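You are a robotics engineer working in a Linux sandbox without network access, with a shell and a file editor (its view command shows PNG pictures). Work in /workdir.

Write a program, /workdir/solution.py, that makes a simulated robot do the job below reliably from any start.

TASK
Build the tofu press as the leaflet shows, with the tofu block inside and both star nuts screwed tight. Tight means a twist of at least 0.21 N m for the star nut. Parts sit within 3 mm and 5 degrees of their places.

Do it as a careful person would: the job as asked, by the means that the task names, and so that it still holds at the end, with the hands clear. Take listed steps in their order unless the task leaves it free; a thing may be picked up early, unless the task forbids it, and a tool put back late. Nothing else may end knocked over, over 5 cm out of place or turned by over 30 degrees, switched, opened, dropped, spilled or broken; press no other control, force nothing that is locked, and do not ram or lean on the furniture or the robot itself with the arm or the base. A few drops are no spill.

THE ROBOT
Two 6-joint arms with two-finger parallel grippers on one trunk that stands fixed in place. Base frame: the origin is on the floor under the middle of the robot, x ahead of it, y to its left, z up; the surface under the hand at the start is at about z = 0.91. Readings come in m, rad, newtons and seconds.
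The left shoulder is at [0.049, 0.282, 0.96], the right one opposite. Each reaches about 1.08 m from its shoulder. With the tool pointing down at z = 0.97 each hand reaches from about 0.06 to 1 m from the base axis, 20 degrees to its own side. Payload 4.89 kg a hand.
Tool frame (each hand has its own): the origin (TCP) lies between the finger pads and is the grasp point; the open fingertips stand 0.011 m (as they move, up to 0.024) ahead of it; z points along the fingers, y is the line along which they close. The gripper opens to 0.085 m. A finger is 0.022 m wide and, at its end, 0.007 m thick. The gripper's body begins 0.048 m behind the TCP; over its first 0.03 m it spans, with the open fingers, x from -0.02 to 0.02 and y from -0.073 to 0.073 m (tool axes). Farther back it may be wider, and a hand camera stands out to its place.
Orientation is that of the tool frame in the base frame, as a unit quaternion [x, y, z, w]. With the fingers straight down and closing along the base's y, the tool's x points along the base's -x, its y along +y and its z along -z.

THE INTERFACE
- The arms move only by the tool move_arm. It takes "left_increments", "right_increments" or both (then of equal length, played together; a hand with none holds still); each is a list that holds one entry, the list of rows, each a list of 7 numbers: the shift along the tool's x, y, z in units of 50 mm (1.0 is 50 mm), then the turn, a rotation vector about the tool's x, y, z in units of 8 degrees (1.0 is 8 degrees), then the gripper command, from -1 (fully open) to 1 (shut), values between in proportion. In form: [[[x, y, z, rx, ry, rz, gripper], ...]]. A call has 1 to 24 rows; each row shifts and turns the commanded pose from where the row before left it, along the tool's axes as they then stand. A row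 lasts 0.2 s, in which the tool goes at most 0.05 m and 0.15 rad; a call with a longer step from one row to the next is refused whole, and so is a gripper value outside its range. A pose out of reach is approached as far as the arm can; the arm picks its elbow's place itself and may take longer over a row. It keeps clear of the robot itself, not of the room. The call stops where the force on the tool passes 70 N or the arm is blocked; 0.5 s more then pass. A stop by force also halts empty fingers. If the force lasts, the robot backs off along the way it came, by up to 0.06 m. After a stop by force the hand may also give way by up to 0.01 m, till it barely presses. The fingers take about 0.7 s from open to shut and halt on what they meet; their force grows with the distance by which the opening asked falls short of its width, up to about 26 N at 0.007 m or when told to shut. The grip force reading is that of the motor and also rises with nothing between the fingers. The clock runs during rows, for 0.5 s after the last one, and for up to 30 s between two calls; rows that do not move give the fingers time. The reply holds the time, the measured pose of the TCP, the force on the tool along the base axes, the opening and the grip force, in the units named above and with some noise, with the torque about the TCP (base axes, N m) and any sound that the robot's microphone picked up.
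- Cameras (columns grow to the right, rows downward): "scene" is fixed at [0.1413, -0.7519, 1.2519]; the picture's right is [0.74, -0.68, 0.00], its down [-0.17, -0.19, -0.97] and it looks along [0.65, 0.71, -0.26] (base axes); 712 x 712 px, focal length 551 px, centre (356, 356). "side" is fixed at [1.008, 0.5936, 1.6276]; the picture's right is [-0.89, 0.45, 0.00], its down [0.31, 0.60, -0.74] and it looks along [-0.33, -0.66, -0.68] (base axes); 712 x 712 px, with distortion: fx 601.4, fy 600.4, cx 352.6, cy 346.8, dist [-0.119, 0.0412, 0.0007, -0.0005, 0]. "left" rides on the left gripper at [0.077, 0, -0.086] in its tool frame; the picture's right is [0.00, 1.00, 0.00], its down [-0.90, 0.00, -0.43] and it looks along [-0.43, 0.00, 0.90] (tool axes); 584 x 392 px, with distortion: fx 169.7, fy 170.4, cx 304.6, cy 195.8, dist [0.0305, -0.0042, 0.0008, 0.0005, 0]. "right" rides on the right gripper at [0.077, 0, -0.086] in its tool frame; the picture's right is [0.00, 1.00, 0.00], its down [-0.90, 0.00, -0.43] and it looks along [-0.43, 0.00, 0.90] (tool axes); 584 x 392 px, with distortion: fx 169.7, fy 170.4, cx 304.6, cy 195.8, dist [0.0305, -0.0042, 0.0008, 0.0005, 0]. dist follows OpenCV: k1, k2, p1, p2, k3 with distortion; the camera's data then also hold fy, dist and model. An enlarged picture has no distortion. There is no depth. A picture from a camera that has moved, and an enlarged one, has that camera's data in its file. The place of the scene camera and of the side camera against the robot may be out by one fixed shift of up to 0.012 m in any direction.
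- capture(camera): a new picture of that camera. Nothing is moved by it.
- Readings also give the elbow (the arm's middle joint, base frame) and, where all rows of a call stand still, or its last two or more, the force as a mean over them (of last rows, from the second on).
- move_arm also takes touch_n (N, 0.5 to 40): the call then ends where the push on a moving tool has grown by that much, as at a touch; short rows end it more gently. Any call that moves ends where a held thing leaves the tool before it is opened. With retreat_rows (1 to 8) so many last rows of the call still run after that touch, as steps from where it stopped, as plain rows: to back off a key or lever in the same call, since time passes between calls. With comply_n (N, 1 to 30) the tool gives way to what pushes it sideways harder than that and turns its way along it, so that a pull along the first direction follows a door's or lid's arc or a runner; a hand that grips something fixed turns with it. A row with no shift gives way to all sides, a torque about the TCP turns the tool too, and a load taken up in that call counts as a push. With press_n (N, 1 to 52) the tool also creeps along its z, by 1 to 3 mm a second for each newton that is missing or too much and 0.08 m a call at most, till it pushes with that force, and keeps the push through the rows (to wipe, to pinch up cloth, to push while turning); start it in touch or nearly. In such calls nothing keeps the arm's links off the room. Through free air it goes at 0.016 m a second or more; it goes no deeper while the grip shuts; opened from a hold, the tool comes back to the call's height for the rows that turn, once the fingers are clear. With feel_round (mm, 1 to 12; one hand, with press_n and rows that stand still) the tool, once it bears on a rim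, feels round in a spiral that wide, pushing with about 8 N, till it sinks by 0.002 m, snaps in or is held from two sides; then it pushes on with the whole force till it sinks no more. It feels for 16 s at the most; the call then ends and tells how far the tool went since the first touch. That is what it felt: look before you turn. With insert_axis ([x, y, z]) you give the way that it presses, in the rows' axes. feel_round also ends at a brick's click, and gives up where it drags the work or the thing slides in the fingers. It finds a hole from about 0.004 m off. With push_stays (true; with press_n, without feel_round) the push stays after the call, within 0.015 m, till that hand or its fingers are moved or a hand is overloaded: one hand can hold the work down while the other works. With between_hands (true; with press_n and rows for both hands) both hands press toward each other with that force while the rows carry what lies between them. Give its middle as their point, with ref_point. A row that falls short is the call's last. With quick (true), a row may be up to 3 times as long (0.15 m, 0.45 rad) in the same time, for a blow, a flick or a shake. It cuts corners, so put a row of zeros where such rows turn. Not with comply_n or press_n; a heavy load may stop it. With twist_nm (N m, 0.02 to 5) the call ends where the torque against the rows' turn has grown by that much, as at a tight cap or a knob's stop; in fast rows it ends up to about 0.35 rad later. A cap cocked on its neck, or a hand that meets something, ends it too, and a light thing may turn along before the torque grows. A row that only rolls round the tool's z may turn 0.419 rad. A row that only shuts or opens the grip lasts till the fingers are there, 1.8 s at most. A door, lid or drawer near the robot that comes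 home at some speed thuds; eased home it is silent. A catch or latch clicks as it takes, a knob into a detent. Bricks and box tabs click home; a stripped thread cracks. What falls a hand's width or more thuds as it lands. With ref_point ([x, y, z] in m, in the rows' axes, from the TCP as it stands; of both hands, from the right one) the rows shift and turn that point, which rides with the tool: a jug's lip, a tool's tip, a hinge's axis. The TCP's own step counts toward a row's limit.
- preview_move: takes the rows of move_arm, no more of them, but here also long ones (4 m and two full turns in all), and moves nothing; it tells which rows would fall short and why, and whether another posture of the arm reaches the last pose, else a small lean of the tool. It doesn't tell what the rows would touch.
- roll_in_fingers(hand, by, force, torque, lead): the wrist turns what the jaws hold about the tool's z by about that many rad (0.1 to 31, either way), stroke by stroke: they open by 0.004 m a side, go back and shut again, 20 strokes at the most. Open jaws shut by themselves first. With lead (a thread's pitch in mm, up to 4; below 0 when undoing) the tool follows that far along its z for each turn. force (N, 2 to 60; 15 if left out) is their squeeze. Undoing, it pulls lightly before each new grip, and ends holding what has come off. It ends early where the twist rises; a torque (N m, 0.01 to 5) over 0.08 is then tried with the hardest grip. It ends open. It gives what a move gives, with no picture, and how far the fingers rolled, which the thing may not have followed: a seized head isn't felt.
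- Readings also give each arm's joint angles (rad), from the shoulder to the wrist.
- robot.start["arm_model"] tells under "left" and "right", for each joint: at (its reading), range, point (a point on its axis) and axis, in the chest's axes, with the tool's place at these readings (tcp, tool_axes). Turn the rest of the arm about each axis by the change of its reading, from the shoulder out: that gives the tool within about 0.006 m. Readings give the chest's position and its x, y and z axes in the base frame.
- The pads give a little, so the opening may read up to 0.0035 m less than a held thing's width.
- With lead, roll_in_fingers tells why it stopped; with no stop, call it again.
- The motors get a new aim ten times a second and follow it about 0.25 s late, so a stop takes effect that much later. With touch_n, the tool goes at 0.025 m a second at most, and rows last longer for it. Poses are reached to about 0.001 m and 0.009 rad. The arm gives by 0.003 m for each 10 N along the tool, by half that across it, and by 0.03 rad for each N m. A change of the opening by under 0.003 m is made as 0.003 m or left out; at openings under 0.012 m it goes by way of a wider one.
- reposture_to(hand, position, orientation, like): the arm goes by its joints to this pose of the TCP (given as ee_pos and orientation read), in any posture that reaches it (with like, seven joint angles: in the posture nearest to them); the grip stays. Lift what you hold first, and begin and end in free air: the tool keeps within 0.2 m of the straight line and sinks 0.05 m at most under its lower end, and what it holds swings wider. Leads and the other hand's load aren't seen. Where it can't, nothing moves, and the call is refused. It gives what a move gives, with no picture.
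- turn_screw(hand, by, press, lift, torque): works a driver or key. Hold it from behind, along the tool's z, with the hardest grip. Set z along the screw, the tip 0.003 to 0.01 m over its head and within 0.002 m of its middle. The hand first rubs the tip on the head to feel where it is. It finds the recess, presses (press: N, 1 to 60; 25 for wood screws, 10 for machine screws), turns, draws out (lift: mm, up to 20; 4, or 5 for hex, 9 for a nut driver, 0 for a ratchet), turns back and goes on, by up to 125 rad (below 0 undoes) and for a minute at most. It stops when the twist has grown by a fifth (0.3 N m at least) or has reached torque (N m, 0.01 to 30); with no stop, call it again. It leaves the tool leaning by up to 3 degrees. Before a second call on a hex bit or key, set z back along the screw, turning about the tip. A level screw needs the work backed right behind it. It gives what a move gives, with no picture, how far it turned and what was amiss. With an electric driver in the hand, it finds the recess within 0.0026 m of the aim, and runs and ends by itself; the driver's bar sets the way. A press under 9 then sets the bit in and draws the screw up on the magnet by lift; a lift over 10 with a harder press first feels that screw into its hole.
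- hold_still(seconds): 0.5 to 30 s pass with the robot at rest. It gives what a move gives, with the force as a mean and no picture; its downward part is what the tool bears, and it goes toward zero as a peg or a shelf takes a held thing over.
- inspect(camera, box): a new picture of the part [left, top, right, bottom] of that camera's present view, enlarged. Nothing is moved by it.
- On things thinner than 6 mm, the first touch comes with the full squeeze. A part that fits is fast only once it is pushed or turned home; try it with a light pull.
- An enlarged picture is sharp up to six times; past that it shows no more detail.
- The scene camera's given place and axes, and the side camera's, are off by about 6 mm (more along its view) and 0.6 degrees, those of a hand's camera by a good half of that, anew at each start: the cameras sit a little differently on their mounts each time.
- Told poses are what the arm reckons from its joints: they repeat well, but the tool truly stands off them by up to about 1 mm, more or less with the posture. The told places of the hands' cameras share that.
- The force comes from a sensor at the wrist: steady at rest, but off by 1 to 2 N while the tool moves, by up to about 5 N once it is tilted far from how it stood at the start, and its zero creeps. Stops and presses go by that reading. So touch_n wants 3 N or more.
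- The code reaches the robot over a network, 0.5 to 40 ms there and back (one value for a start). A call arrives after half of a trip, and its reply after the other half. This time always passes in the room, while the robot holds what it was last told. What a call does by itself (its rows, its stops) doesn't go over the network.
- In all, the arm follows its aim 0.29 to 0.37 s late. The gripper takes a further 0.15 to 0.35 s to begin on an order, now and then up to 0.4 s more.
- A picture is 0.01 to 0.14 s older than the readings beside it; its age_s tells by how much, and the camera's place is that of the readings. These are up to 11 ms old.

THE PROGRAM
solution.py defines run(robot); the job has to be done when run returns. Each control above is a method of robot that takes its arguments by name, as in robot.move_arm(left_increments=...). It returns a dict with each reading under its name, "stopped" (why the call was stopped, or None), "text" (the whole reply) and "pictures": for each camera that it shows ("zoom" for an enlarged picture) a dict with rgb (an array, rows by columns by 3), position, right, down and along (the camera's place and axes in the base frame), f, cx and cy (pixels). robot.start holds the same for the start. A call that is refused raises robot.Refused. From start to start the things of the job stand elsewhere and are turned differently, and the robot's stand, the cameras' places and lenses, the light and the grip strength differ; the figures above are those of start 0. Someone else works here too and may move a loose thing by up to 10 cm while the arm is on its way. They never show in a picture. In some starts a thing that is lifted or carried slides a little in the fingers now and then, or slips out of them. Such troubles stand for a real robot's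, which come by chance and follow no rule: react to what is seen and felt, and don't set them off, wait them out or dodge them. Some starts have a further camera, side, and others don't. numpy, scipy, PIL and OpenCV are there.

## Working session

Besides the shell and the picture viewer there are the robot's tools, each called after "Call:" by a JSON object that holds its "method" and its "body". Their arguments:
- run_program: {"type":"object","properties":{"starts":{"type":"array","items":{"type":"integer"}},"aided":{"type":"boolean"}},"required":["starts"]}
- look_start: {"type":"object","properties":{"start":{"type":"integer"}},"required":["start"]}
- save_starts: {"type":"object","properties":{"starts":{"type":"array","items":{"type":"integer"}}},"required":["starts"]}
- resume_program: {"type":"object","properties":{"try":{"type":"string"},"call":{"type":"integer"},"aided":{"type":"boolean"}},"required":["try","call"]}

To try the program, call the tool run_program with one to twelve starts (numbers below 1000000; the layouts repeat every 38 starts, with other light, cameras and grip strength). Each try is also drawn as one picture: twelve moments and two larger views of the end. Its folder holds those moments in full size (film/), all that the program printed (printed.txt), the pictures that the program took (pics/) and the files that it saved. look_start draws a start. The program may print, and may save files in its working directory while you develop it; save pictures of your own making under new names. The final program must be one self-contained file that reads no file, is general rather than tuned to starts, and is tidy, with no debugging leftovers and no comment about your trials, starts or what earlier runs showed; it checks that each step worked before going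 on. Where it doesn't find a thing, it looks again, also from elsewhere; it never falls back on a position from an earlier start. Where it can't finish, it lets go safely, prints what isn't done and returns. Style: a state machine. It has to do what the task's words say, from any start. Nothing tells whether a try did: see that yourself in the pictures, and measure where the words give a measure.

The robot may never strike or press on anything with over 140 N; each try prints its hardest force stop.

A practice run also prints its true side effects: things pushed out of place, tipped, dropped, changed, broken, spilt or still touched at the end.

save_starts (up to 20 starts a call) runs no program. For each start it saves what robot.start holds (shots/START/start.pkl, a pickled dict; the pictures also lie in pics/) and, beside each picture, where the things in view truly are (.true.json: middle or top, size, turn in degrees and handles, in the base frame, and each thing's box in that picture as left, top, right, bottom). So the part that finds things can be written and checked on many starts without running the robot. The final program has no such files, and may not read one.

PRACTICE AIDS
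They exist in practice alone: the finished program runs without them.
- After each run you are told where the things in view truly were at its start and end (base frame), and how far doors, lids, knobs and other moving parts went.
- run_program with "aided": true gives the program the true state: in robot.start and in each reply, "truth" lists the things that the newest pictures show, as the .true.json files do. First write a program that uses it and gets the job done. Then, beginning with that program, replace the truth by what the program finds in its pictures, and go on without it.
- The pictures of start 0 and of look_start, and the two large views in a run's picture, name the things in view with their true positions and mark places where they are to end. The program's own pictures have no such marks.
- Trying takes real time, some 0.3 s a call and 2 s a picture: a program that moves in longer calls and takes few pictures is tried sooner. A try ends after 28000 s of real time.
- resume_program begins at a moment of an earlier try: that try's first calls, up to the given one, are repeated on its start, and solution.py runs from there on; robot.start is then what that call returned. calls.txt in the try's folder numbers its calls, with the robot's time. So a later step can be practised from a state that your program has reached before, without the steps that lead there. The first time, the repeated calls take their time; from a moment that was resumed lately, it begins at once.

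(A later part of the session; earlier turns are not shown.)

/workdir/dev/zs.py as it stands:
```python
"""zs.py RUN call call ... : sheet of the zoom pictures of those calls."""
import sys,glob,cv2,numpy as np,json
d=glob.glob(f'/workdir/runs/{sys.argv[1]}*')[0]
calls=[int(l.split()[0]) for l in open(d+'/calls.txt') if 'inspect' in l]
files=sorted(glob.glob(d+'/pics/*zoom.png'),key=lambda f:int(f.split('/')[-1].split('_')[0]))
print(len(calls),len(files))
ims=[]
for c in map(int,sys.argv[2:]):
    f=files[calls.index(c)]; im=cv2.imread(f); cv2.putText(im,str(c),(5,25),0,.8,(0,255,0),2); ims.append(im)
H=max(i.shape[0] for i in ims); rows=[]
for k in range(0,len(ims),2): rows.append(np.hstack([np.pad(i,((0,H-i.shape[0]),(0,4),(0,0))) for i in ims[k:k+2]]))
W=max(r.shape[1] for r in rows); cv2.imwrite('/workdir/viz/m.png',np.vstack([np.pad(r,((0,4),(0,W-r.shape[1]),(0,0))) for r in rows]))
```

View /workdir/runs/064_start162/film.png

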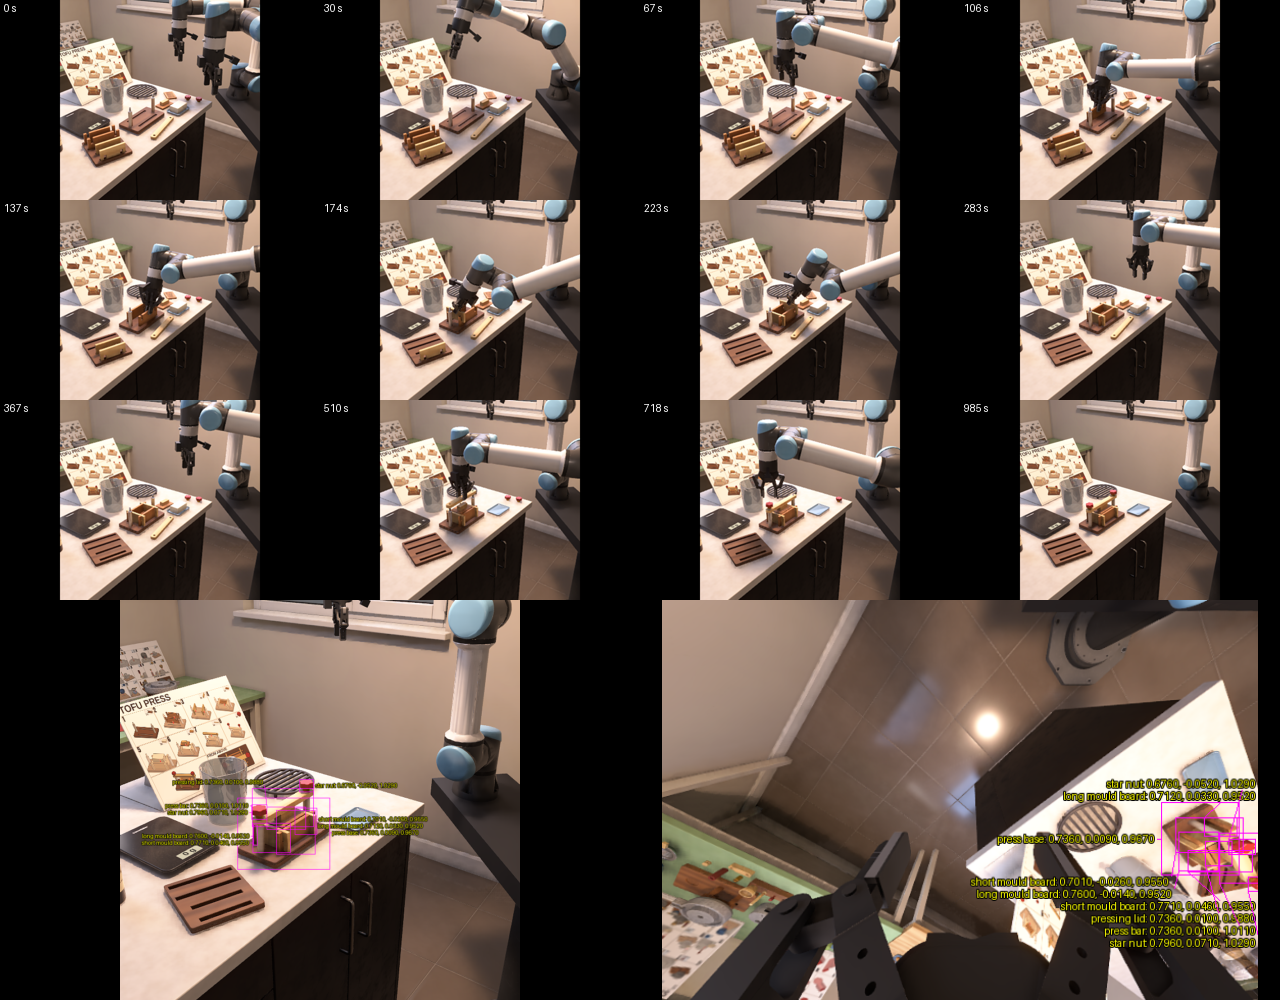

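```bash
cd /workdir && python dev/zs.py 064_start160 170 173 180 187 && cp viz/m.png viz/a.png && python dev/zs.py 064_start162 154 158 173 189 192 196 && cp viz/m.png viz/b.png; grep -n "def fingertip" -B3 -A12 solution.py; grep -n "^OPENING\|^OPEN_BY\|^RELEASE_BY\|^TOUCH\|^FAST\|^DEADBAND\|^STAND_OFF" solution.py; grep -n -i "tofu" solution.py | sed -n 1,40p
```

```text
98 98
119 119
827-    return turn(z=azimuth) @ turn(x=math.pi) @ turn(y=tilt)
828-
829-
830:def fingertip(gap):
831-    """How far the fingertips stand ahead of the TCP at this opening."""
832-    return math.sqrt(0.0575 ** 2 - (gap / 2 - 0.0057) ** 2) - 0.033
833-
834-
835-@functools.lru_cache(maxsize=256)
836-def hand_shape(gap):
837-    """The bulk of the fingers, their links, the palm and the cameras in the tool frame."""
838-    shape = Shape()
839-    h, tip = gap / 2 / MM, fingertip(gap) / MM
840-    heel, knuckle = (h + 7, tip - 44), (h + 25, tip - 50.5)
841-    elbow = np.array([55, -63]) + gap / OPENING * np.array([7, -24])
842-    links = [((h + 8, tip - 15), (h + 14, tip - 46), 13.5), ((12.7, -77), heel, 19.5),
805:OPENING = 85 * MM
810:FAST, CARRY, SLOW, CREEP = 0.22, 0.14, 0.025, 0.008
811:TOUCH = 5
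812:DEADBAND = np.r_[[0.7 * MM] * 3, [0.4 * DEG] * 3]
1321:OPEN_BY, RELEASE_BY = 12 * MM, 6 * MM
1322:STAND_OFF = 30 * MM
1:"""Builds the tofu press: long boards, short boards, drain grid, tofu, lid, bar and two star nuts.
292:def tofu_shape(width):
382:TOFU = Kind("tofu", tofu_shape(52), ["white"], 0.6, grip=Grip(52, 15, (0, -8), (0, 10, -10, 20)),
390:ON_COUNTER = [BASE, RACK, GRID, TOFU, LID, BAR, NUT]
391:LEAFLET = [LONG, LONG, SHORT, SHORT, GRID, TOFU, LID, BAR, NUT, NUT]
1150:        """Fit a part and its riders to a view, starting from this pose. A grip may have left the tofu narrower."""
1151:        shapes = map(tofu_shape, (52, 50.5, 49)) if part.kind is TOFU else [self.shape(part)]
1166:            rest = shift(z=COUNTER + (DISH_FLOOR * MM if kind is TOFU else 0))
1197:        if kind is TOFU:
1388:    return max(seat, (WALL_TOP + 2 - kind.grip.height) * MM) if kind in (GRID, TOFU) else seat
1588:        middle = np.mean([self.scene.first(kind).home[:3, 3] for kind in (BASE, TOFU, LID)], 0)
1648:TOFU_SQUEEZE = 5.5 * MM
1679:        self.squash = TOFU_SQUEEZE
1785:        if part.kind is TOFU:
1792:    def squeeze(self, tofu, hold):
1793:        """Measure the tofu, bring the pads up to it, and shut them by just as much as holds it."""
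1794:        view, boxes = self.camera.look(tofu.points, 10), self.scene.boxes(tofu)
1796:                     key=lambda width: fit([view], tofu_shape(width), tofu.pose, boxes, 2 * MM).support)
1797:        width = hold.width + (across - TOFU.grip.width) * MM
1801:            raise Trouble("the tofu gave way in the fingers")
1810:        """Lift the seized part free. Soft tofu shows only in a picture whether it has come along."""
1814:        if part.kind is TOFU and self.reckon([self.camera.look(part.points, 10)]) > 3 * MM:
1816:            self.squash = min(self.squash + 0.3 * MM, TOFU_SQUEEZE + 0.6 * MM)
1817:            raise Trouble("the tofu slides in the fingers")
1825:        shape = tofu_shape(self.arm.gap / MM - 0.7) if part.kind is TOFU else part.kind.shape
1838:        if self.part.kind is not TOFU:
1960:        """Slide the rack or the base. A filled press goes briskly and borne down: judder would shift the tofu."""
```

View /workdir/viz/a.png

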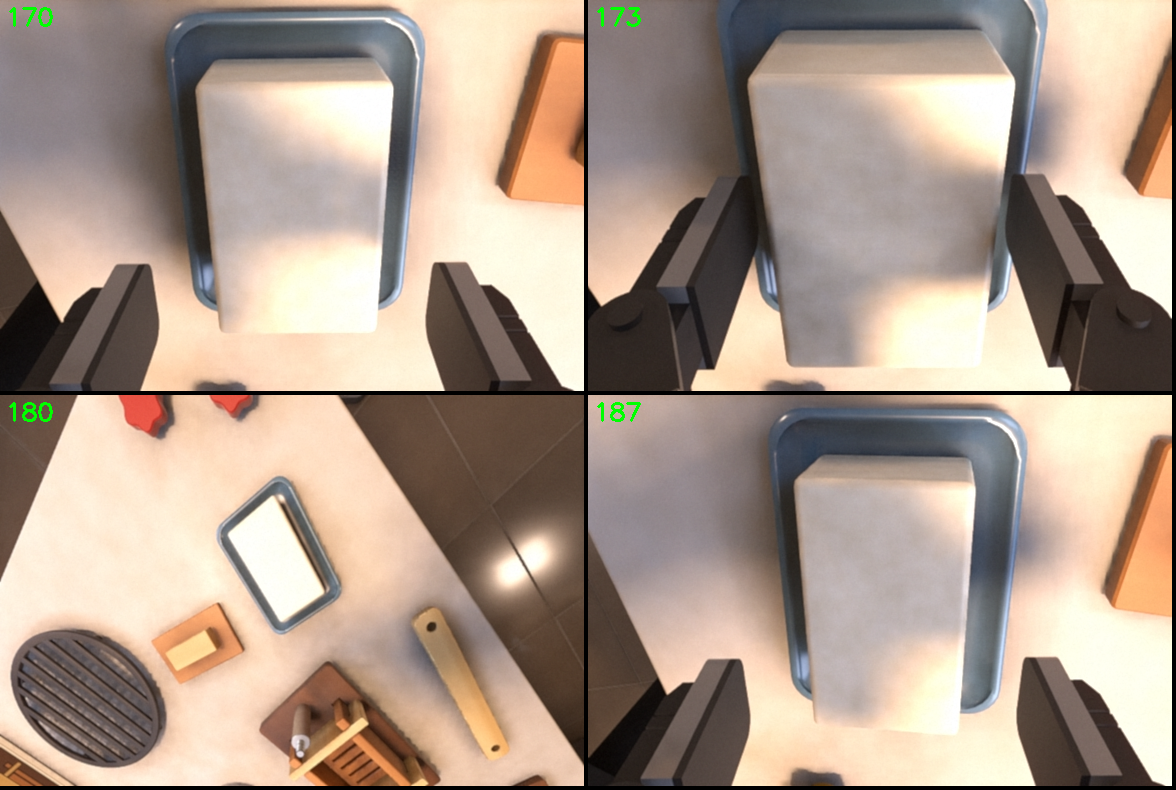

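View /workdir/viz/b.png

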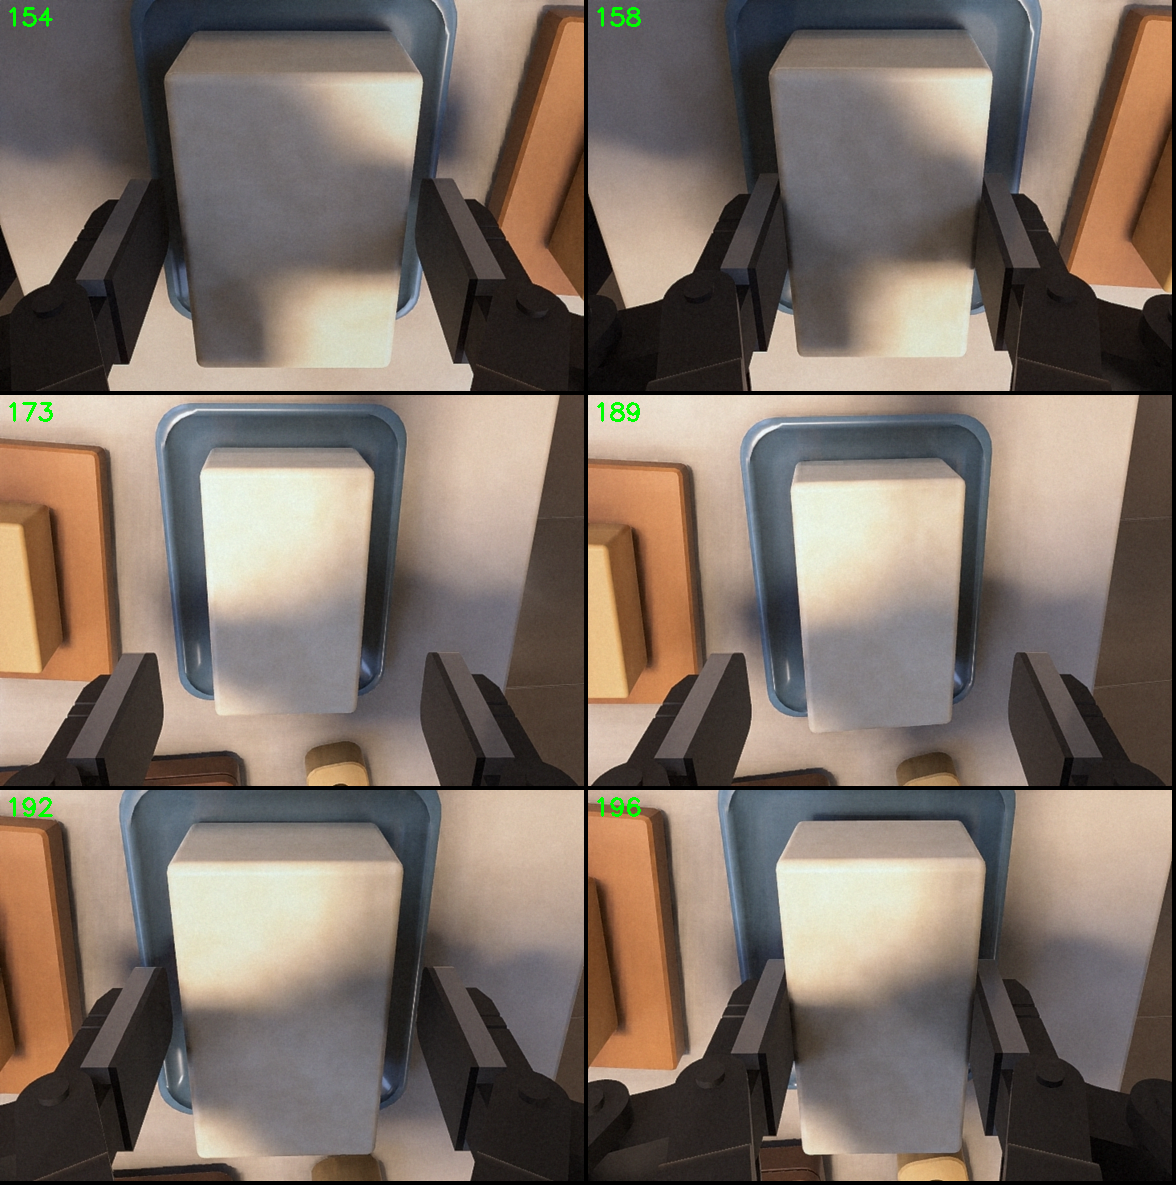

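```bash
cd /workdir && grep -l "tofu" runs/*/printed.txt | while read f; do echo "$f: $(grep -i 'tofu' $f | grep -v '^truly' | cut -c1-70 | sort | uniq -c | tr '\n' '|' | cut -c1-200)"; done | tail -40; grep -l -i "tofu" dev/*.py; diff <(grep -n "def squeeze" -A12 keep/sol053.py | cut -d- -f2-) <(grep -n "def squeeze" -A12 solution.py| cut -d- -f2-); grep -n "TOFU_SQUEEZE =" keep/*.py; sed -n '/^class HandCamera/,/^class FixedCamera/p' solution.py
```

```text
runs/005_start33/printed.txt:       1 dict_keys(['press base', 'long mould board', 'short mould board', 'dra|
runs/010_start33/printed.txt:       1    TRUTH tofu block [   0.7   -0.4 -146.2] -131.0 0 [0.915, 0.948] {}|      2    TRUTH tofu block [-167.4  134.6   21. ] -131.0 0 [0.915, 0.948] {}|
runs/011_start33/printed.txt:       1    TRUTH tofu block [ 0.395 -0.04   0.931] -131.0 0 [0.915, 0.948] {}|      2    TRUTH tofu block [ 0.395 -0.04   0.936] -131.0 0 [0.92, 0.953] {}|      1    TRUTH tofu block [ 0.395 -0.041  0
runs/012_start33/printed.txt:       5    TRUTH tofu block [ 0.395 -0.04   0.931] -131.0 0 [0.915, 0.948] {}|      5 [{'name': 'tofu block', 'centre': [0.395, -0.04, 0.931], 'size': [0.08|
runs/020_start33/printed.txt:       1 [3]      v0 scan tofu r6 sup 0.79 seen 1.00 d [ 0.46  0.53 -0.    0.  |
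runs/021_start33/printed.txt:       1 Not done: long board, long board, short board, short board, drain grid|
runs/022_start2/printed.txt:       1 Not done: long board, long board, short board, short board, drain grid|
runs/022_start28/printed.txt:       1 Not done: long board, long board, short board, short board, drain grid|
runs/022_start33/printed.txt:       1 Not done: short board, drain grid, tofu, lid, bar, star nut, star nut|
runs/025_start22/printed.txt:       1 Not done: short board, drain grid, tofu, lid, bar, star nut, star nut|
runs/025_start9/printed.txt:       1 Not done: tofu, lid, bar, star nut, star nut|      1 carry: the tofu is not in the fingers|
runs/031_start34/printed.txt:       1 check: the tofu does not sit in its place|
runs/036_start34/printed.txt:       1 44.8:45.2/0.5 [{'name': 'tofu block', 'centre': [0.521, -0.18, 0.931],|      1 45.98 [{'name': 'tofu block', 'centre': [0.521, -0.18, 0.931], 'size':|      1 47.78 [{'name': 'tofu block', 'cen
runs/042_start49/printed.txt:       1 carry: the tofu is not seen in the fingers|      1 check: the tofu does not sit in its place|
runs/042_start50/printed.txt:       1 carry: the tofu is not seen in the fingers|
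runs/042_start53/printed.txt:       1 carry: the tofu is not seen in the fingers|      1 check: the tofu does not sit in its place|      1 fetch: the tofu gave way in the fingers|
runs/042_start54/printed.txt:       1 Not done: short board, short board, drain grid, tofu, lid, bar, star n|
runs/042_start55/printed.txt:       1 carry: the tofu is not seen in the fingers|
runs/042_start56/printed.txt:       1 carry: the tofu is not seen in the fingers|
runs/042_start59/printed.txt:       1 carry: the tofu is not seen in the fingers|
runs/043_start64/printed.txt:       1 Not done: drain grid, tofu, lid, bar, star nut, star nut|
runs/045_start69/printed.txt:       1 fetch: the tofu gave way in the fingers|      4 fetch: the tofu is not where it was|
runs/047_start76/printed.txt:       1 asis 01 [ 0.71 -0.09] tofu -4.4 pres -2.2 drai -2.2 [ 4.8  3.3 -0.3]|      1 asis 10 [ 0.73 -0.07] tofu -2.2 pres 0.0 drai -0.8 [-4.8 -3.6  0.4]|      1 down 01 [ 0.71 -0.08] tofu -3.0 pres -2
runs/050_start91/printed.txt:       1 Not done: short board, drain grid, tofu, lid, bar, star nut, star nut|
runs/050_start97/printed.txt:       1 carry: the tofu is not seen in the fingers|
runs/051_start100/printed.txt:       1 Not done: short board, drain grid, tofu, lid, bar, star nut, star nut|
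runs/051_start101/printed.txt:       1 Not done: long board, long board, short board, short board, drain grid|
runs/051_start104/printed.txt:       1 fetch: the tofu is not where it was|
runs/053_start111/printed.txt:       1 fetch: the tofu gave way in the fingers|
runs/053_start112/printed.txt:       1 check: the tofu does not sit in its place|
runs/057_start119/printed.txt:       1 fetch: the tofu slides in the fingers|
runs/057_start122/printed.txt:       1 Not done: long board, short board, short board, drain grid, tofu, lid,|
runs/062_start136/printed.txt:       1 fetch: the tofu gave way in the fingers|
runs/064_start156/printed.txt:       2 fetch: the tofu gave way in the fingers|
runs/064_start157/printed.txt:       1 fetch: the tofu gave way in the fingers|
runs/064_start160/printed.txt:       1 Not done: tofu, lid, bar, star nut, star nut|      1 fetch: the tofu gave way in the fingers|      9 fetch: the tofu is not where it was|
runs/064_start162/printed.txt:       1 carry: the tofu is not seen in the fingers|      1 fetch: the tofu is not where it was|
dev/ba.py
dev/cstat.py
dev/fstat.py
dev/hooks.py
dev/m2.py
dev/m4.py
dev/m5.py
dev/pt.py
dev/pt2.py
dev/t124.py
dev/t124b.py
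dev/t126.py
dev/tr.py
dev/tr2.py
dev/ts.py
dev/ts2.py
dev/tw.py
dev/vt.py
dev/x3a.py
dev/x4.py
dev/x5.py
dev/x7.py
dev/x8.py
1c1
< 1761:    def squeeze(self, tofu, hold):
---
> 1792:    def squeeze(self, tofu, hold):
keep/sol043.py:1596:TOFU_SQUEEZE = 5.5 * MM
keep/sol053.py:1617:TOFU_SQUEEZE = 5.5 * MM
keep/sol057.py:1617:TOFU_SQUEEZE = 5.5 * MM
keep/sol062.py:1648:TOFU_SQUEEZE = 5.5 * MM
class HandCamera(Camera):
    """A hand's camera and what has been learnt of how it truly sits on its mount."""

    PLACE = np.array([77, 0, -86]) * MM
    MOUNT_ERROR = np.r_[[3 * MM] * 3, [0.4 * DEG] * 3]
    ARM_ERROR = np.r_[[0.3 * MM] * 3, [0.05 * DEG] * 3]

    def __init__(self, arm):
        super().__init__(arm.robot, arm.side)
        self.arm, self.calibrated = arm, False
        self.nominal = self.mount = pose(self.PLACE, (inv(arm.pose) @ self.told)[:3, :3])

    def look(self, points, margin=8):
        """An enlarged view of those of the points that the hand does not hide."""
        camera = self.arm.pose @ self.mount
        shown = ~hidden(points, camera[:3, 3], self.arm.boxes)
        picture = self.zoom(camera, points[shown] if shown.any() else points, margin)
        tool = told_pose(picture) @ inv(self.nominal)
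        self.arm.agree(tool[:3, 3])
        return View(picture, tool @ self.mount, self.arm.boxes)

    def vantage(self, target, distance, azimuth):
        """A tool pose in reach from which the camera looks at the target, as steeply as it can."""
        outward = unit((target - self.arm.shoulder) * [1, 1, 0])
        for lean in np.arange(0, 46, 7.5) * DEG:
            T = turn(*np.cross(outward, UP) * lean) @ downward(azimuth)
            T[:3, 3] = target - T[:3, :3] @ (self.mount[:3, 3] + distance * UP)
            T[2, 3] = max(T[2, 3], TRANSIT)
            if self.arm.kinematics.allows(T, 15 * MM):
                return T
        return None

    def calibrate(self, views, shape, T, boxes):
        """Learn the mount from views of one resting thing. Tells that thing's pose."""
        tools = [view.camera @ inv(self.mount) for view in views]
        for reach in (22 * MM, 12 * MM, 6 * MM, 2 * MM, 1 * MM):
            sightings = []
            for view, tool in zip(views, tools):
                view.camera = tool @ self.mount
                result = fit([view], shape, T, boxes, reach, LOOSE)
                if result.support > 0.35:
                    spread = np.linalg.inv(result.information + np.diag(LOOSE ** -2)) + np.diag(self.ARM_ERROR ** 2)
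                    sightings.append((tool, inv(view.camera) @ result.pose, np.linalg.cholesky(np.linalg.inv(spread))))
            if len(sightings) < 2:
                break

            def solution(p, start=T):
                return self.nominal @ twist(p[:6] * self.MOUNT_ERROR), start @ shift(*p[6:8]) @ turn(z=p[8])

            def residuals(p):
                mount, T = solution(p)
                return np.concatenate([p[:6]] + [untwist(inv(T) @ tool @ mount @ seen) @ root
                                                 for tool, seen, root in sightings])

            self.mount, T = solution(least_squares(residuals, np.zeros(9), x_scale="jac", loss="soft_l1").x)
        agreeing = [fit([view], shape, T, boxes, MM, FLAT / 200).firm > 0.35 for view in views]
        self.calibrated = len(sightings) > 1 and all(agreeing)
        self.mount = self.mount if self.calibrated else self.nominal
        return T


# ---------------------------------------------------------------------------
# Choosing how to take hold
# ---------------------------------------------------------------------------

HOVER = 3.5 * MM
OPEN_BY, RELEASE_BY = 12 * MM, 6 * MM
STAND_OFF = 30 * MM
STEEPEST = 56 * DEG
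HANDS_APART, FINGER_ROOM = 3 * MM, 1.2 * MM

Hold = collections.namedtuple("Hold", "cost arm tool width opening")
Plan = collections.namedtuple("Plan", "cost arm tool width opening seat")
Pull = collections.namedtuple("Pull", "cost thing handle hold step angle")
Drag = collections.namedtuple("Drag", "cost arm tool step")
Rescue = collections.namedtuple("Rescue", "cost first second meeting")


def holds(kind, arms):
    """The ways to hold a kind of part: the tool's pose in the part's frame, at a cost."""
    grip = kind.grip
    for arm, spin, offset, tilt in itertools.product(arms, kind.turns, grip.offsets, grip.tilts):
        tool = (spin @ shift(offset * MM, 0, grip.height * MM) @ downward(0, tilt * DEG)
                @ shift(z=-fingertip(grip.width * MM)))
        cost = grip.offsets.index(offset) + grip.tilts.index(tilt) + 3 * arms.index(arm)
        yield Hold(cost, arm, tool, grip.width * MM, grip.width * MM + OPEN_BY)


def pinches(kind, arms):
    """All ways to get a kind of part between the pads, from any side."""
    middle = shift(*kind.middle)
    plain = [Faces(middle @ spin, kind.grip.width) for spin in kind.turns[:len(kind.turns) // 2]]
    plain.append(Faces(middle @ turn(x=math.pi / 2), kind.size[2] / MM))
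    for faces, angle in itertools.product(plain + kind.faces, range(0, 360, 15)):
        frame, width, room = faces.frame @ turn(y=angle * DEG), faces.width * MM, min(faces.room * MM, OPEN_BY)
        x, y, z = apply(inv(frame), kind.shape.point).T
        for offset in np.array([0, -15, 15, -30, 30, -42, 42]) * MM:
            pads = [z[(np.abs(x - offset) < 7 * MM) & (np.abs(y - side * width / 2) < 1.1 * MM)] for side in (-1, 1)]
            for depth, cost in ((14, 0), (8.5, 1), (6, 3)) if min(map(len, pads)) else ():
                tool = frame @ shift(offset, 0, max(map(min, pads)) + depth * MM - fingertip(width))
                cost += abs(offset) / (15 * MM) + (OPEN_BY - room) / (1.5 * MM)
                if clearance(kind.shape.point, hand_shape(width + 3 * MM).boxes_at(tool)) > 0.6 * MM:
                    for arm, spin in itertools.product(arms, (turn(), turn(z=math.pi))):
                        yield Hold(cost, arm, tool @ spin, width, width + room)


def stances(part, arms):
    """The pinches that come at a part from above as it lies, each with the tool's pose and the hand's outline."""
    for hold in pinches(part.kind, arms):
        T = part.pose @ hold.tool
        if lean(T) < STEEPEST:
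            yield hold, T, lattice(hand_shape(hold.opening).boxes_at(T), (-1, 0, 1))


def backed(kind, hold, margin):
    """The tool's pose in the part's frame, drawn back from a hold till the fingertips are clear by the margin."""
    x, _, z = apply(inv(hold.tool), kind.shape.point).T
    return hold.tool @ shift(z=z[np.abs(x) < 15 * MM].min() - fingertip(hold.width) - margin)


def lean(T):
    """How far a tool is from pointing straight down."""
    return math.acos(np.clip(-T[2, 2], -1, 1))


def first_lift(kind):
    """How far a part has to go straight up to come free."""
    return kind.size[2] + 6 * MM if kind in (LONG, SHORT) else 20 * MM


def lowest_carry(kind):
    """How far down on the base the fingers can take a part: those that it fills the mould with stay outside."""
    seat = kind.seats[0][2, 3]
    return max(seat, (WALL_TOP + 2 - kind.grip.height) * MM) if kind in (GRID, TOFU) else seat


def at_seat(kind, plan, base):
    """The tool's pose at which a plan lets go of the part."""
    return base @ shift(z=lowest_carry(kind) - plan.seat[2, 3]) @ plan.seat @ plan.tool


def cheapest(options):
    return sorted((option for option in options if option.cost < math.inf), key=lambda option: option.cost)


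def dearer(option, cost):
    return option._replace(cost=option.cost + cost)


def slid(pull, share=1.0):
    """The move that a thing has made after this share of a pull."""
    return about(pull.thing.pose[:3, 3], shift(*pull.step * share) @ turn(z=pull.angle * share))


class Planner:
    """Picks an arm and a hold that reach and keep the hand clear, both where a part is and where it goes."""

    def __init__(self, scene, arms):
        self.scene, self.shoulders = scene, np.array([arm.shoulder for arm in arms])
        self.kit = self.fore = None
        self.random, self.whim = np.random.default_rng(0), 0

    def note_kit(self):
        """Nothing unknown stands between the robot and the parts that were seen."""
        points = np.vstack([part.points for part in self.scene.parts if part.kind is not SCALE])
        self.kit, self.fore = hull(points), hull(np.vstack([points, self.shoulders]))

    def reach_cost(self, arm, T, lift):
        slack = min(arm.kinematics.slack(T), arm.kinematics.slack(shift(z=lift) @ T))
        return max(0.0, 30 * MM - slack) / (8 * MM) if slack > 6 * MM else math.inf

    def room_cost(self, arm, T, gap, points):
        """The cost of the hand standing at a pose, from what it comes near."""
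        if not arm.kinematics.allows(T, 0):
            return math.inf
        boxes = hand_shape(gap).boxes_at(T)
        corners = lattice(boxes)
        room = clearance(points[np.linalg.norm(points - T[:3, 3], axis=1) < 0.2], boxes)
        if room < 0 or corners[:, 2].min() < COUNTER + MM:
            return math.inf
        beyond = outside(self.fore, corners[corners[:, 2] < TRANSIT])
        return max(0.0, 5 * MM - room) / MM + max(0.0, beyond - 25 * MM) / (5 * MM) + self.whim * self.random.random()

    def seat_cost(self, kind, plan, base, points):
        return self.room_cost(plan.arm, at_seat(kind, plan, base), plan.width + RELEASE_BY, points)

    def placings(self, part, seats, arms, base):
        """The plans whose arm reaches the seat with the base at this pose, the cheapest first."""
        kind, plans = part.kind, []
        for hold, (rank, seat) in itertools.product(holds(kind, arms), enumerate(seats)):
            for plan in (Plan(*hold, seat @ spin) for spin in kind.turns):
                lift = kind.entry + 2 * HOVER - lowest_carry(kind)
                plans.append(dearer(plan, 3 * rank + self.reach_cost(plan.arm, at_seat(kind, plan, base), lift)))
        return cheapest(plans)

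    def plan(self, part, seats, arms, moved=None, move=np.eye(4)):
        """The best plan for a part, or None. The rack or the base may be thought of as moved."""
        base = self.scene.first(BASE)
        place = (move if moved is base else np.eye(4)) @ base.pose
        start = (move if moved and moved is part.carrier else np.eye(4)) @ part.pose
        points = np.vstack([apply(move, other.points) if moved and moved in (other, other.carrier) else other.points
                            for other in self.scene.others(part)])
< truncated lines 272-703 >
...   return views if self.watcher.align(views[1], shape, base.pose, boxes) else views[:1]

    def seated(self, part, views, proof):
        """Whether the views show a part where it has been built in."""
        result = refit(views, part.kind.shape, [part.pose], self.scene.boxes(part), SEATED, LOOSE, 0.07)
        return result.support > proof and part.kind.sits(result.pose, part.pose)

    def tool_for(self, height, offset=(0, 0)):
        """The tool's pose that holds the part over its seat, its underside at this height on the base."""
        seat = self.plan.seat
        return self.base.pose @ shift(z=height - seat[2, 3]) @ seat @ shift(*offset) @ inv(self.part.local)

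    def heights(self):
        """How high on the base the two ends of the part's underside are."""
        return apply(inv(self.base.pose) @ self.part.pose, foot(self.kind))[:, 2]

    def line_up(self, offset=(0, 0)):
        """Hover just over the entry, as exactly as the pictures and the arm allow."""
        arm, kind = self.arm, self.kind
        for _ in range(3):
            if self.heights().min() > kind.entry + 5 * HOVER:
                arm.move(self.tool_for(kind.entry + 4 * HOVER), speed=CARRY)
            if arm.feel(self.tool_for(kind.entry + HOVER, offset), SLOW):
                arm.lift(3 * HOVER, SLOW)
            self.reckon(self.watch(3 * MM))
            error = untwist(inv(arm.pose) @ self.tool_for(kind.entry + HOVER, offset))
            if norm(error[:3]) < 2.5 * MM and norm(error[3:]) < 1 * DEG:
                break
        arm.settle(self.tool_for(kind.entry + HOVER, offset), apply(self.part.local, foot(kind)), kind.play)

    def tick_off(self):
        self.built.append(self.part)
        self.tries = self.balks = self.planner.whim = 0
        return State.PLAN

    # -- States of the build ------------------------------------------------

    def on_survey(self):
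        aside = ASIDES[self.tries % 3] if self.tries else (0, 0)
        for kinds, extras in (([BASE], []), (ON_COUNTER, [SCALE])):
            for spot in LOOKOUTS:
                view = self.scene.missing(kinds) and self.overlook(spot, aside)
                if view:
                    self.scene.scan(view, self.scene.missing(kinds + extras))
            if self.scene.missing(kinds):
                raise Trouble("not found: " + ", ".join(kind.name for kind in self.scene.missing(kinds)))
        self.planner.note_kit()
        return State.PLAN

    def on_plan(self):
        """Choose the next part, a fallen one first, and the way to get it to its seat."""
        if self.step == len(LEAFLET):
            return State.FINISH
        parts = [part for part in self.scene.parts if part.kind is self.kind and part not in self.built]
        for self.part in sorted(parts, key=lambda part: (not part.views, -norm(part.pose[:2, 3]))):
            seats = self.on_stud() or self.free_seats()[:1 if self.kind is NUT else 2]
            self.plan, self.pull, self.rescue = self.planner.plan(self.part, seats, self.arms), None, None
            if not self.plan or self.plan.cost > 12:
                self.pull = self.planner.pull(self.part, seats, self.arms)
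                if self.part.views or not (self.plan or self.pull or self.part.at_home):
                    self.rescue = self.planner.rescue(self.part, seats, self.arms)
            options = [(self.plan, State.FETCH), (self.pull, State.PULL), (self.rescue, State.RESCUE)]
            options = sorted((option.cost, state.value) for option, state in options if option)
            if not self.part.carrier and (not options or self.balks > 1) and (len(parts) == 1 or self.tries < 5):
                self.drag = self.planner.drag(self.part, self.arms)
                if self.drag:
                    return State.DRAG
            if options:
                return State(options[0][1])
        raise Trouble(f"no way to take the {self.kind.name}")

    def on_pull(self):
        """Slide the rack or the base. A filled press goes briskly and borne down: judder would shift the tofu."""
        pull, hold, shares = self.pull, self.pull.hold, np.linspace(0, 1, 17)
        self.use(hold.arm)
        self.approach(pull.handle, hold)
        self.seize(pull.handle, hold)
        if pull.handle.kind is BAR:
            self.arm.move(shift(z=-3 * MM) @ self.arm.aim, speed=CREEP)
            shares = np.linspace(0, 1 + 2 * MM / norm(pull.step), 6)
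        start = self.arm.aim
        self.arm.play([slid(pull, share) @ start for share in shares[1:]], touch_n=16)
        pull.thing.put(on_counter(self.arm.pose @ inv(start) @ pull.thing.pose), None)
        self.let_go(hold.width + RELEASE_BY, 50 * MM)
        self.locate(self.camera.look(pull.thing.points, 15), pull.thing, 8 * MM)
        return State.PLAN

    def on_fetch(self):
        self.take(self.plan)
        if self.on_stud():
            return State.SCREW
        self.lift_off()
        return State.CARRY

    def on_carry(self):
        """Bring the part over its seat. Till a short board locks the long ones, a mishap may have tipped them."""
        self.use(self.plan.arm)
        goal = self.arm.within_reach(self.tool_for(HEADROOM - COUNTER))
        self.arm.travel(goal, goal[2, 3], CARRY)
        views = self.watch(10 * MM)
        self.reckon(views)
        for board in self.built if self.tries and self.step <= LEAFLET.index(SHORT) else []:
            if not self.seated(board, views, 0.52):
                print(f"carry: a {board.kind.name} has to be set in again")
                self.built.remove(board)
                board.put(board.pose, None)
                self.plan = None
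                return State.SET_DOWN
        return State.ENGAGE if self.kind is NUT else State.INSERT

    def on_insert(self):
        """Lower the part by touch. If it tips because one end has caught, try again toward the other end."""
        arm, kind, part = self.arm, self.kind, self.part
        lowest, along = lowest_carry(kind), 0.0
        for probe in PROBES:
            self.line_up(np.multiply(probe, 0.9 * MM) + [along, 0])
            arm.feel(shift(z=lowest - self.heights().mean()) @ arm.aim, CREEP, kind.push)
            self.reckon(self.watch(2 * MM))
            rear, front = self.heights()
            if max(rear, front) < lowest + 3 * MM:
                part.put(self.base.pose @ self.plan.seat, self.base)
                self.let_go(self.plan.width + RELEASE_BY, 30 * MM)
                return State.CHECK
            if abs(rear - front) > 2 * MM:
                along += math.copysign(1.2 * MM, rear - front)
            arm.lift(kind.entry + 2 * HOVER - min(rear, front), SLOW)
        raise Trouble(f"the {kind.name} does not go in")

    def on_engage(self):
        self.line_up()
        self.arm.play([self.arm.aim] * 8, press_n=6)
        if abs(self.heights().mean() - STUD_TOP * MM) > 2.5 * MM:
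            raise Trouble("the nut does not sit on its stud")
        return State.SCREW

    def on_screw(self):
        self.part.put(self.base.pose @ self.plan.seat, self.base)
        for _ in range(3):
            if self.arm.call("roll_in_fingers", by=31, lead=1.25, torque=SNUG):
                return State.TIGHTEN
        raise Trouble("the nut turns without coming down")

    def on_tighten(self):
        """Bear down on the nut, so that the press can't turn on the counter, and twist."""
        arm = self.arm
        arm.grip(0)
        rest = arm.read("wrist_torque")[2]
        arm.move(shift(z=-6 * MM) @ arm.aim, speed=CREEP)
        for _ in range(30):
            arm.play([arm.aim @ turn(z=3 * DEG)])
            if arm.read("wrist_torque")[2] - rest > TIGHT:
                self.let_go(arm.gap + 14 * MM, 40 * MM)
                return State.CHECK
        raise Trouble("the nut does not get tight")

    def on_check(self):
        part, views = self.part, self.watch(5 * MM)
        if part.kind is NUT:
            turned = (part.pose @ turn(z=angle * DEG) for angle in (-20, 0, 20))
            part.put(best_of(fit(views, NUT.shape, T, self.scene.boxes(part), 3 * MM) for T in turned).pose, self.base)
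        if not self.seated(part, views, 0.47):
            raise Trouble(f"the {part.kind.name} does not sit in its place")
        return self.tick_off()

    def on_finish(self):
        self.park(self.arm)
        print("The press is built.")
        return State.DONE

    # -- States that mend a trouble -----------------------------------------

    def on_recover(self):
        """Get the hands clear. A part that is still held is tried again or put back; anything else is sought."""
        if self.part is None:
            self.scene.parts = [part for part in self.scene.parts if part is not self.sought]
            return State.SURVEY
        part, self.planner.whim, self.watcher.aligned = self.part, self.tries - 1, False
        self.arms.sort(key=lambda arm: (arm is not part.carrier, arm in self.parked))
        doubted = part.carrier is self.base and self.sought is not self.base
        if doubted or part.carrier is self.arm and not self.still_held():
            part.put(part.pose, None)
        for arm in reversed(self.arms):
            if arm is not part.carrier and arm not in self.parked:
                arm.release(RELEASE_BY)
                arm.back(45 * MM)
        self.use(self.arm)
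        if part.carrier is not self.arm:
            return State.FIND
        self.arm.lift(HEADROOM - part.points[:, 2].min(), 2 * SLOW)
        return self.resume() if self.sought is part else State.FIND

    def resume(self):
        if self.part.carrier not in self.arms:
            return State.CHECK if self.part.carrier is self.base else State.PLAN
        return State.CARRY if self.hold is self.plan and self.tries % 3 else State.SET_DOWN

    def on_find(self):
        """Look for the sought thing round its last place, then at its home, then all over the counter."""
        thing, sightings = self.sought, []
        kinds = [kind for kind in ON_COUNTER if kind is not thing.kind or not kind.seats]
        last = thing.pose[:2, 3]
        for spot in [last, thing.home[:2, 3]] + sorted(LOOKOUTS, key=lambda spot: norm(spot - last)):
            views = []
            for view in filter(None, (self.overlook(spot, aside, 0.36) for aside in ASIDES)):
                views.append(view)
                if thing in self.scene.scan(view, kinds + self.scene.missing([SCALE])):
                    self.sought = None
                    return self.resume()
            if thing.kind.seats and len(views) > 1:
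                known = [(other.kind.shape, other.pose) for other in self.scene.others(thing)]
                hints = [thing.home] + [self.base.pose @ seat for seat in self.free_seats() if thing is self.part]
                T, worth = Search(views, thing.kind, known).best(spot, hints)
                if worth > LIKELY and outside(self.planner.kit, [T[:3, 3]]) < STRAY:
                    sightings.append((worth, T, views))
                    if worth > SURE:
                        return self.found(thing, *sightings[-1])
        self.tries += 3
        if not sightings:
            raise Trouble(f"the {thing.kind.name} was not found", thing)
        return self.found(thing, *max(sightings, key=lambda sighting: sighting[0]))

    def found(self, part, worth, T, views):
        """Note how a part was found: in a seat, at its home, upright on the counter or anyhow."""
        for seat in self.free_seats() if part is self.part and part.kind is not NUT and worth > SURE else []:
            place = self.base.pose @ seat
            seated = fit(views, part.kind.shape, place, self.scene.boxes(part), MM, SEATED)
            if part.kind.sits(T, place) or part.kind.apart(T, place) < 6 * MM and seated.support > worth - 0.03:
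                part.put(place, self.base)
                return self.tick_off()
        if part.kind.sits(T, part.home):
            part.put(part.home, part.origin[0])
        elif part.kind.sits(T, on_counter(T)):
            part.put(on_counter(T), None)
        else:
            part.put(T, None, views)
        return State.PLAN

    def on_drag(self):
        """Press on the part with the shut fingers and slide it to where they can get round it."""
        drag = self.drag
        self.use(drag.arm)
        arm = self.arm
        arm.opening = 0.0
        arm.travel(arm.within_reach(drag.tool @ shift(z=-STAND_OFF), 3 * MM), TRANSIT)
        arm.feel(drag.tool @ shift(z=5 * MM), SLOW, min(self.kind.push, TOUCH))
        arm.play([arm.aim] * 4 + arm.path(arm.aim, shift(*drag.step) @ arm.aim, SLOW), press_n=min(self.kind.push, 6))
        arm.back(STAND_OFF)
        self.part.put(shift(*drag.step) @ self.part.pose, None)
        self.sought, self.balks, self.planner.whim = self.part, 0, self.tries
        self.tries += 1
        return State.FIND

    def on_rescue(self):
        if self.rescue.second and not self.cameras[self.rescue.second.arm].calibrated:
            self.use(self.rescue.second.arm)
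        self.take(self.rescue.first)
        self.lift_off()
        return State.HAND_OVER if self.rescue.second else State.SET_DOWN

    def on_hand_over(self):
        part, (giver, taker), hold = self.part, self.arms, self.rescue.second
        giver.travel(self.rescue.meeting @ self.hold.tool, TRANSIT + 20 * MM, CARRY)
        self.parked.discard(taker)
        taker.opening = taker.widest = hold.opening
        ready = part.pose @ backed(part.kind, hold, STAND_OFF)
        apart = unit((giver.pose - ready)[:3, 2] * [1, 1, 0]) * 0.1
        taker.move(shift(*apart) @ ready, ready)
        views = [self.cameras[arm].look(part.points, 15) for arm in self.arms]
        boxes = giver.boxes + taker.boxes
        seen = best_of(refine(views, part.kind, T, boxes, TUMBLED / 2) for T in giver.swings(part.pose))
        if seen.support < 0.45:
            raise Trouble(f"the {part.kind.name} is not seen in the fingers")
        part.put(seen.pose, giver)
        self.arms.reverse()
        self.seize(part, hold)
        part.put(taker.pose @ inv(hold.tool), taker)
        self.hold = self.plan = hold
        giver.release(OPEN_BY)
        giver.back(45 * MM)
        giver.move(shift(*-apart) @ giver.aim)
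        self.park(giver)
        return State.CARRY if isinstance(hold, Plan) else State.SET_DOWN

    def on_set_down(self):
        self.use(self.part.carrier)
        self.put_down()
        self.sought = self.part
        return State.FIND

    def on_give_up(self):
        print("Not done: " + ", ".join(kind.name for kind in LEAFLET[self.step:]))
        for arm in self.arms[:]:
            if self.scene.riders(arm):
                self.arms.sort(key=lambda other: other is not arm)
                self.put_down()
            elif arm not in self.parked:
                arm.release(RELEASE_BY)
                arm.back(45 * MM)
            self.park(arm)
        return State.DONE


def run(robot):
    Job(robot).run(State.SURVEY)
```

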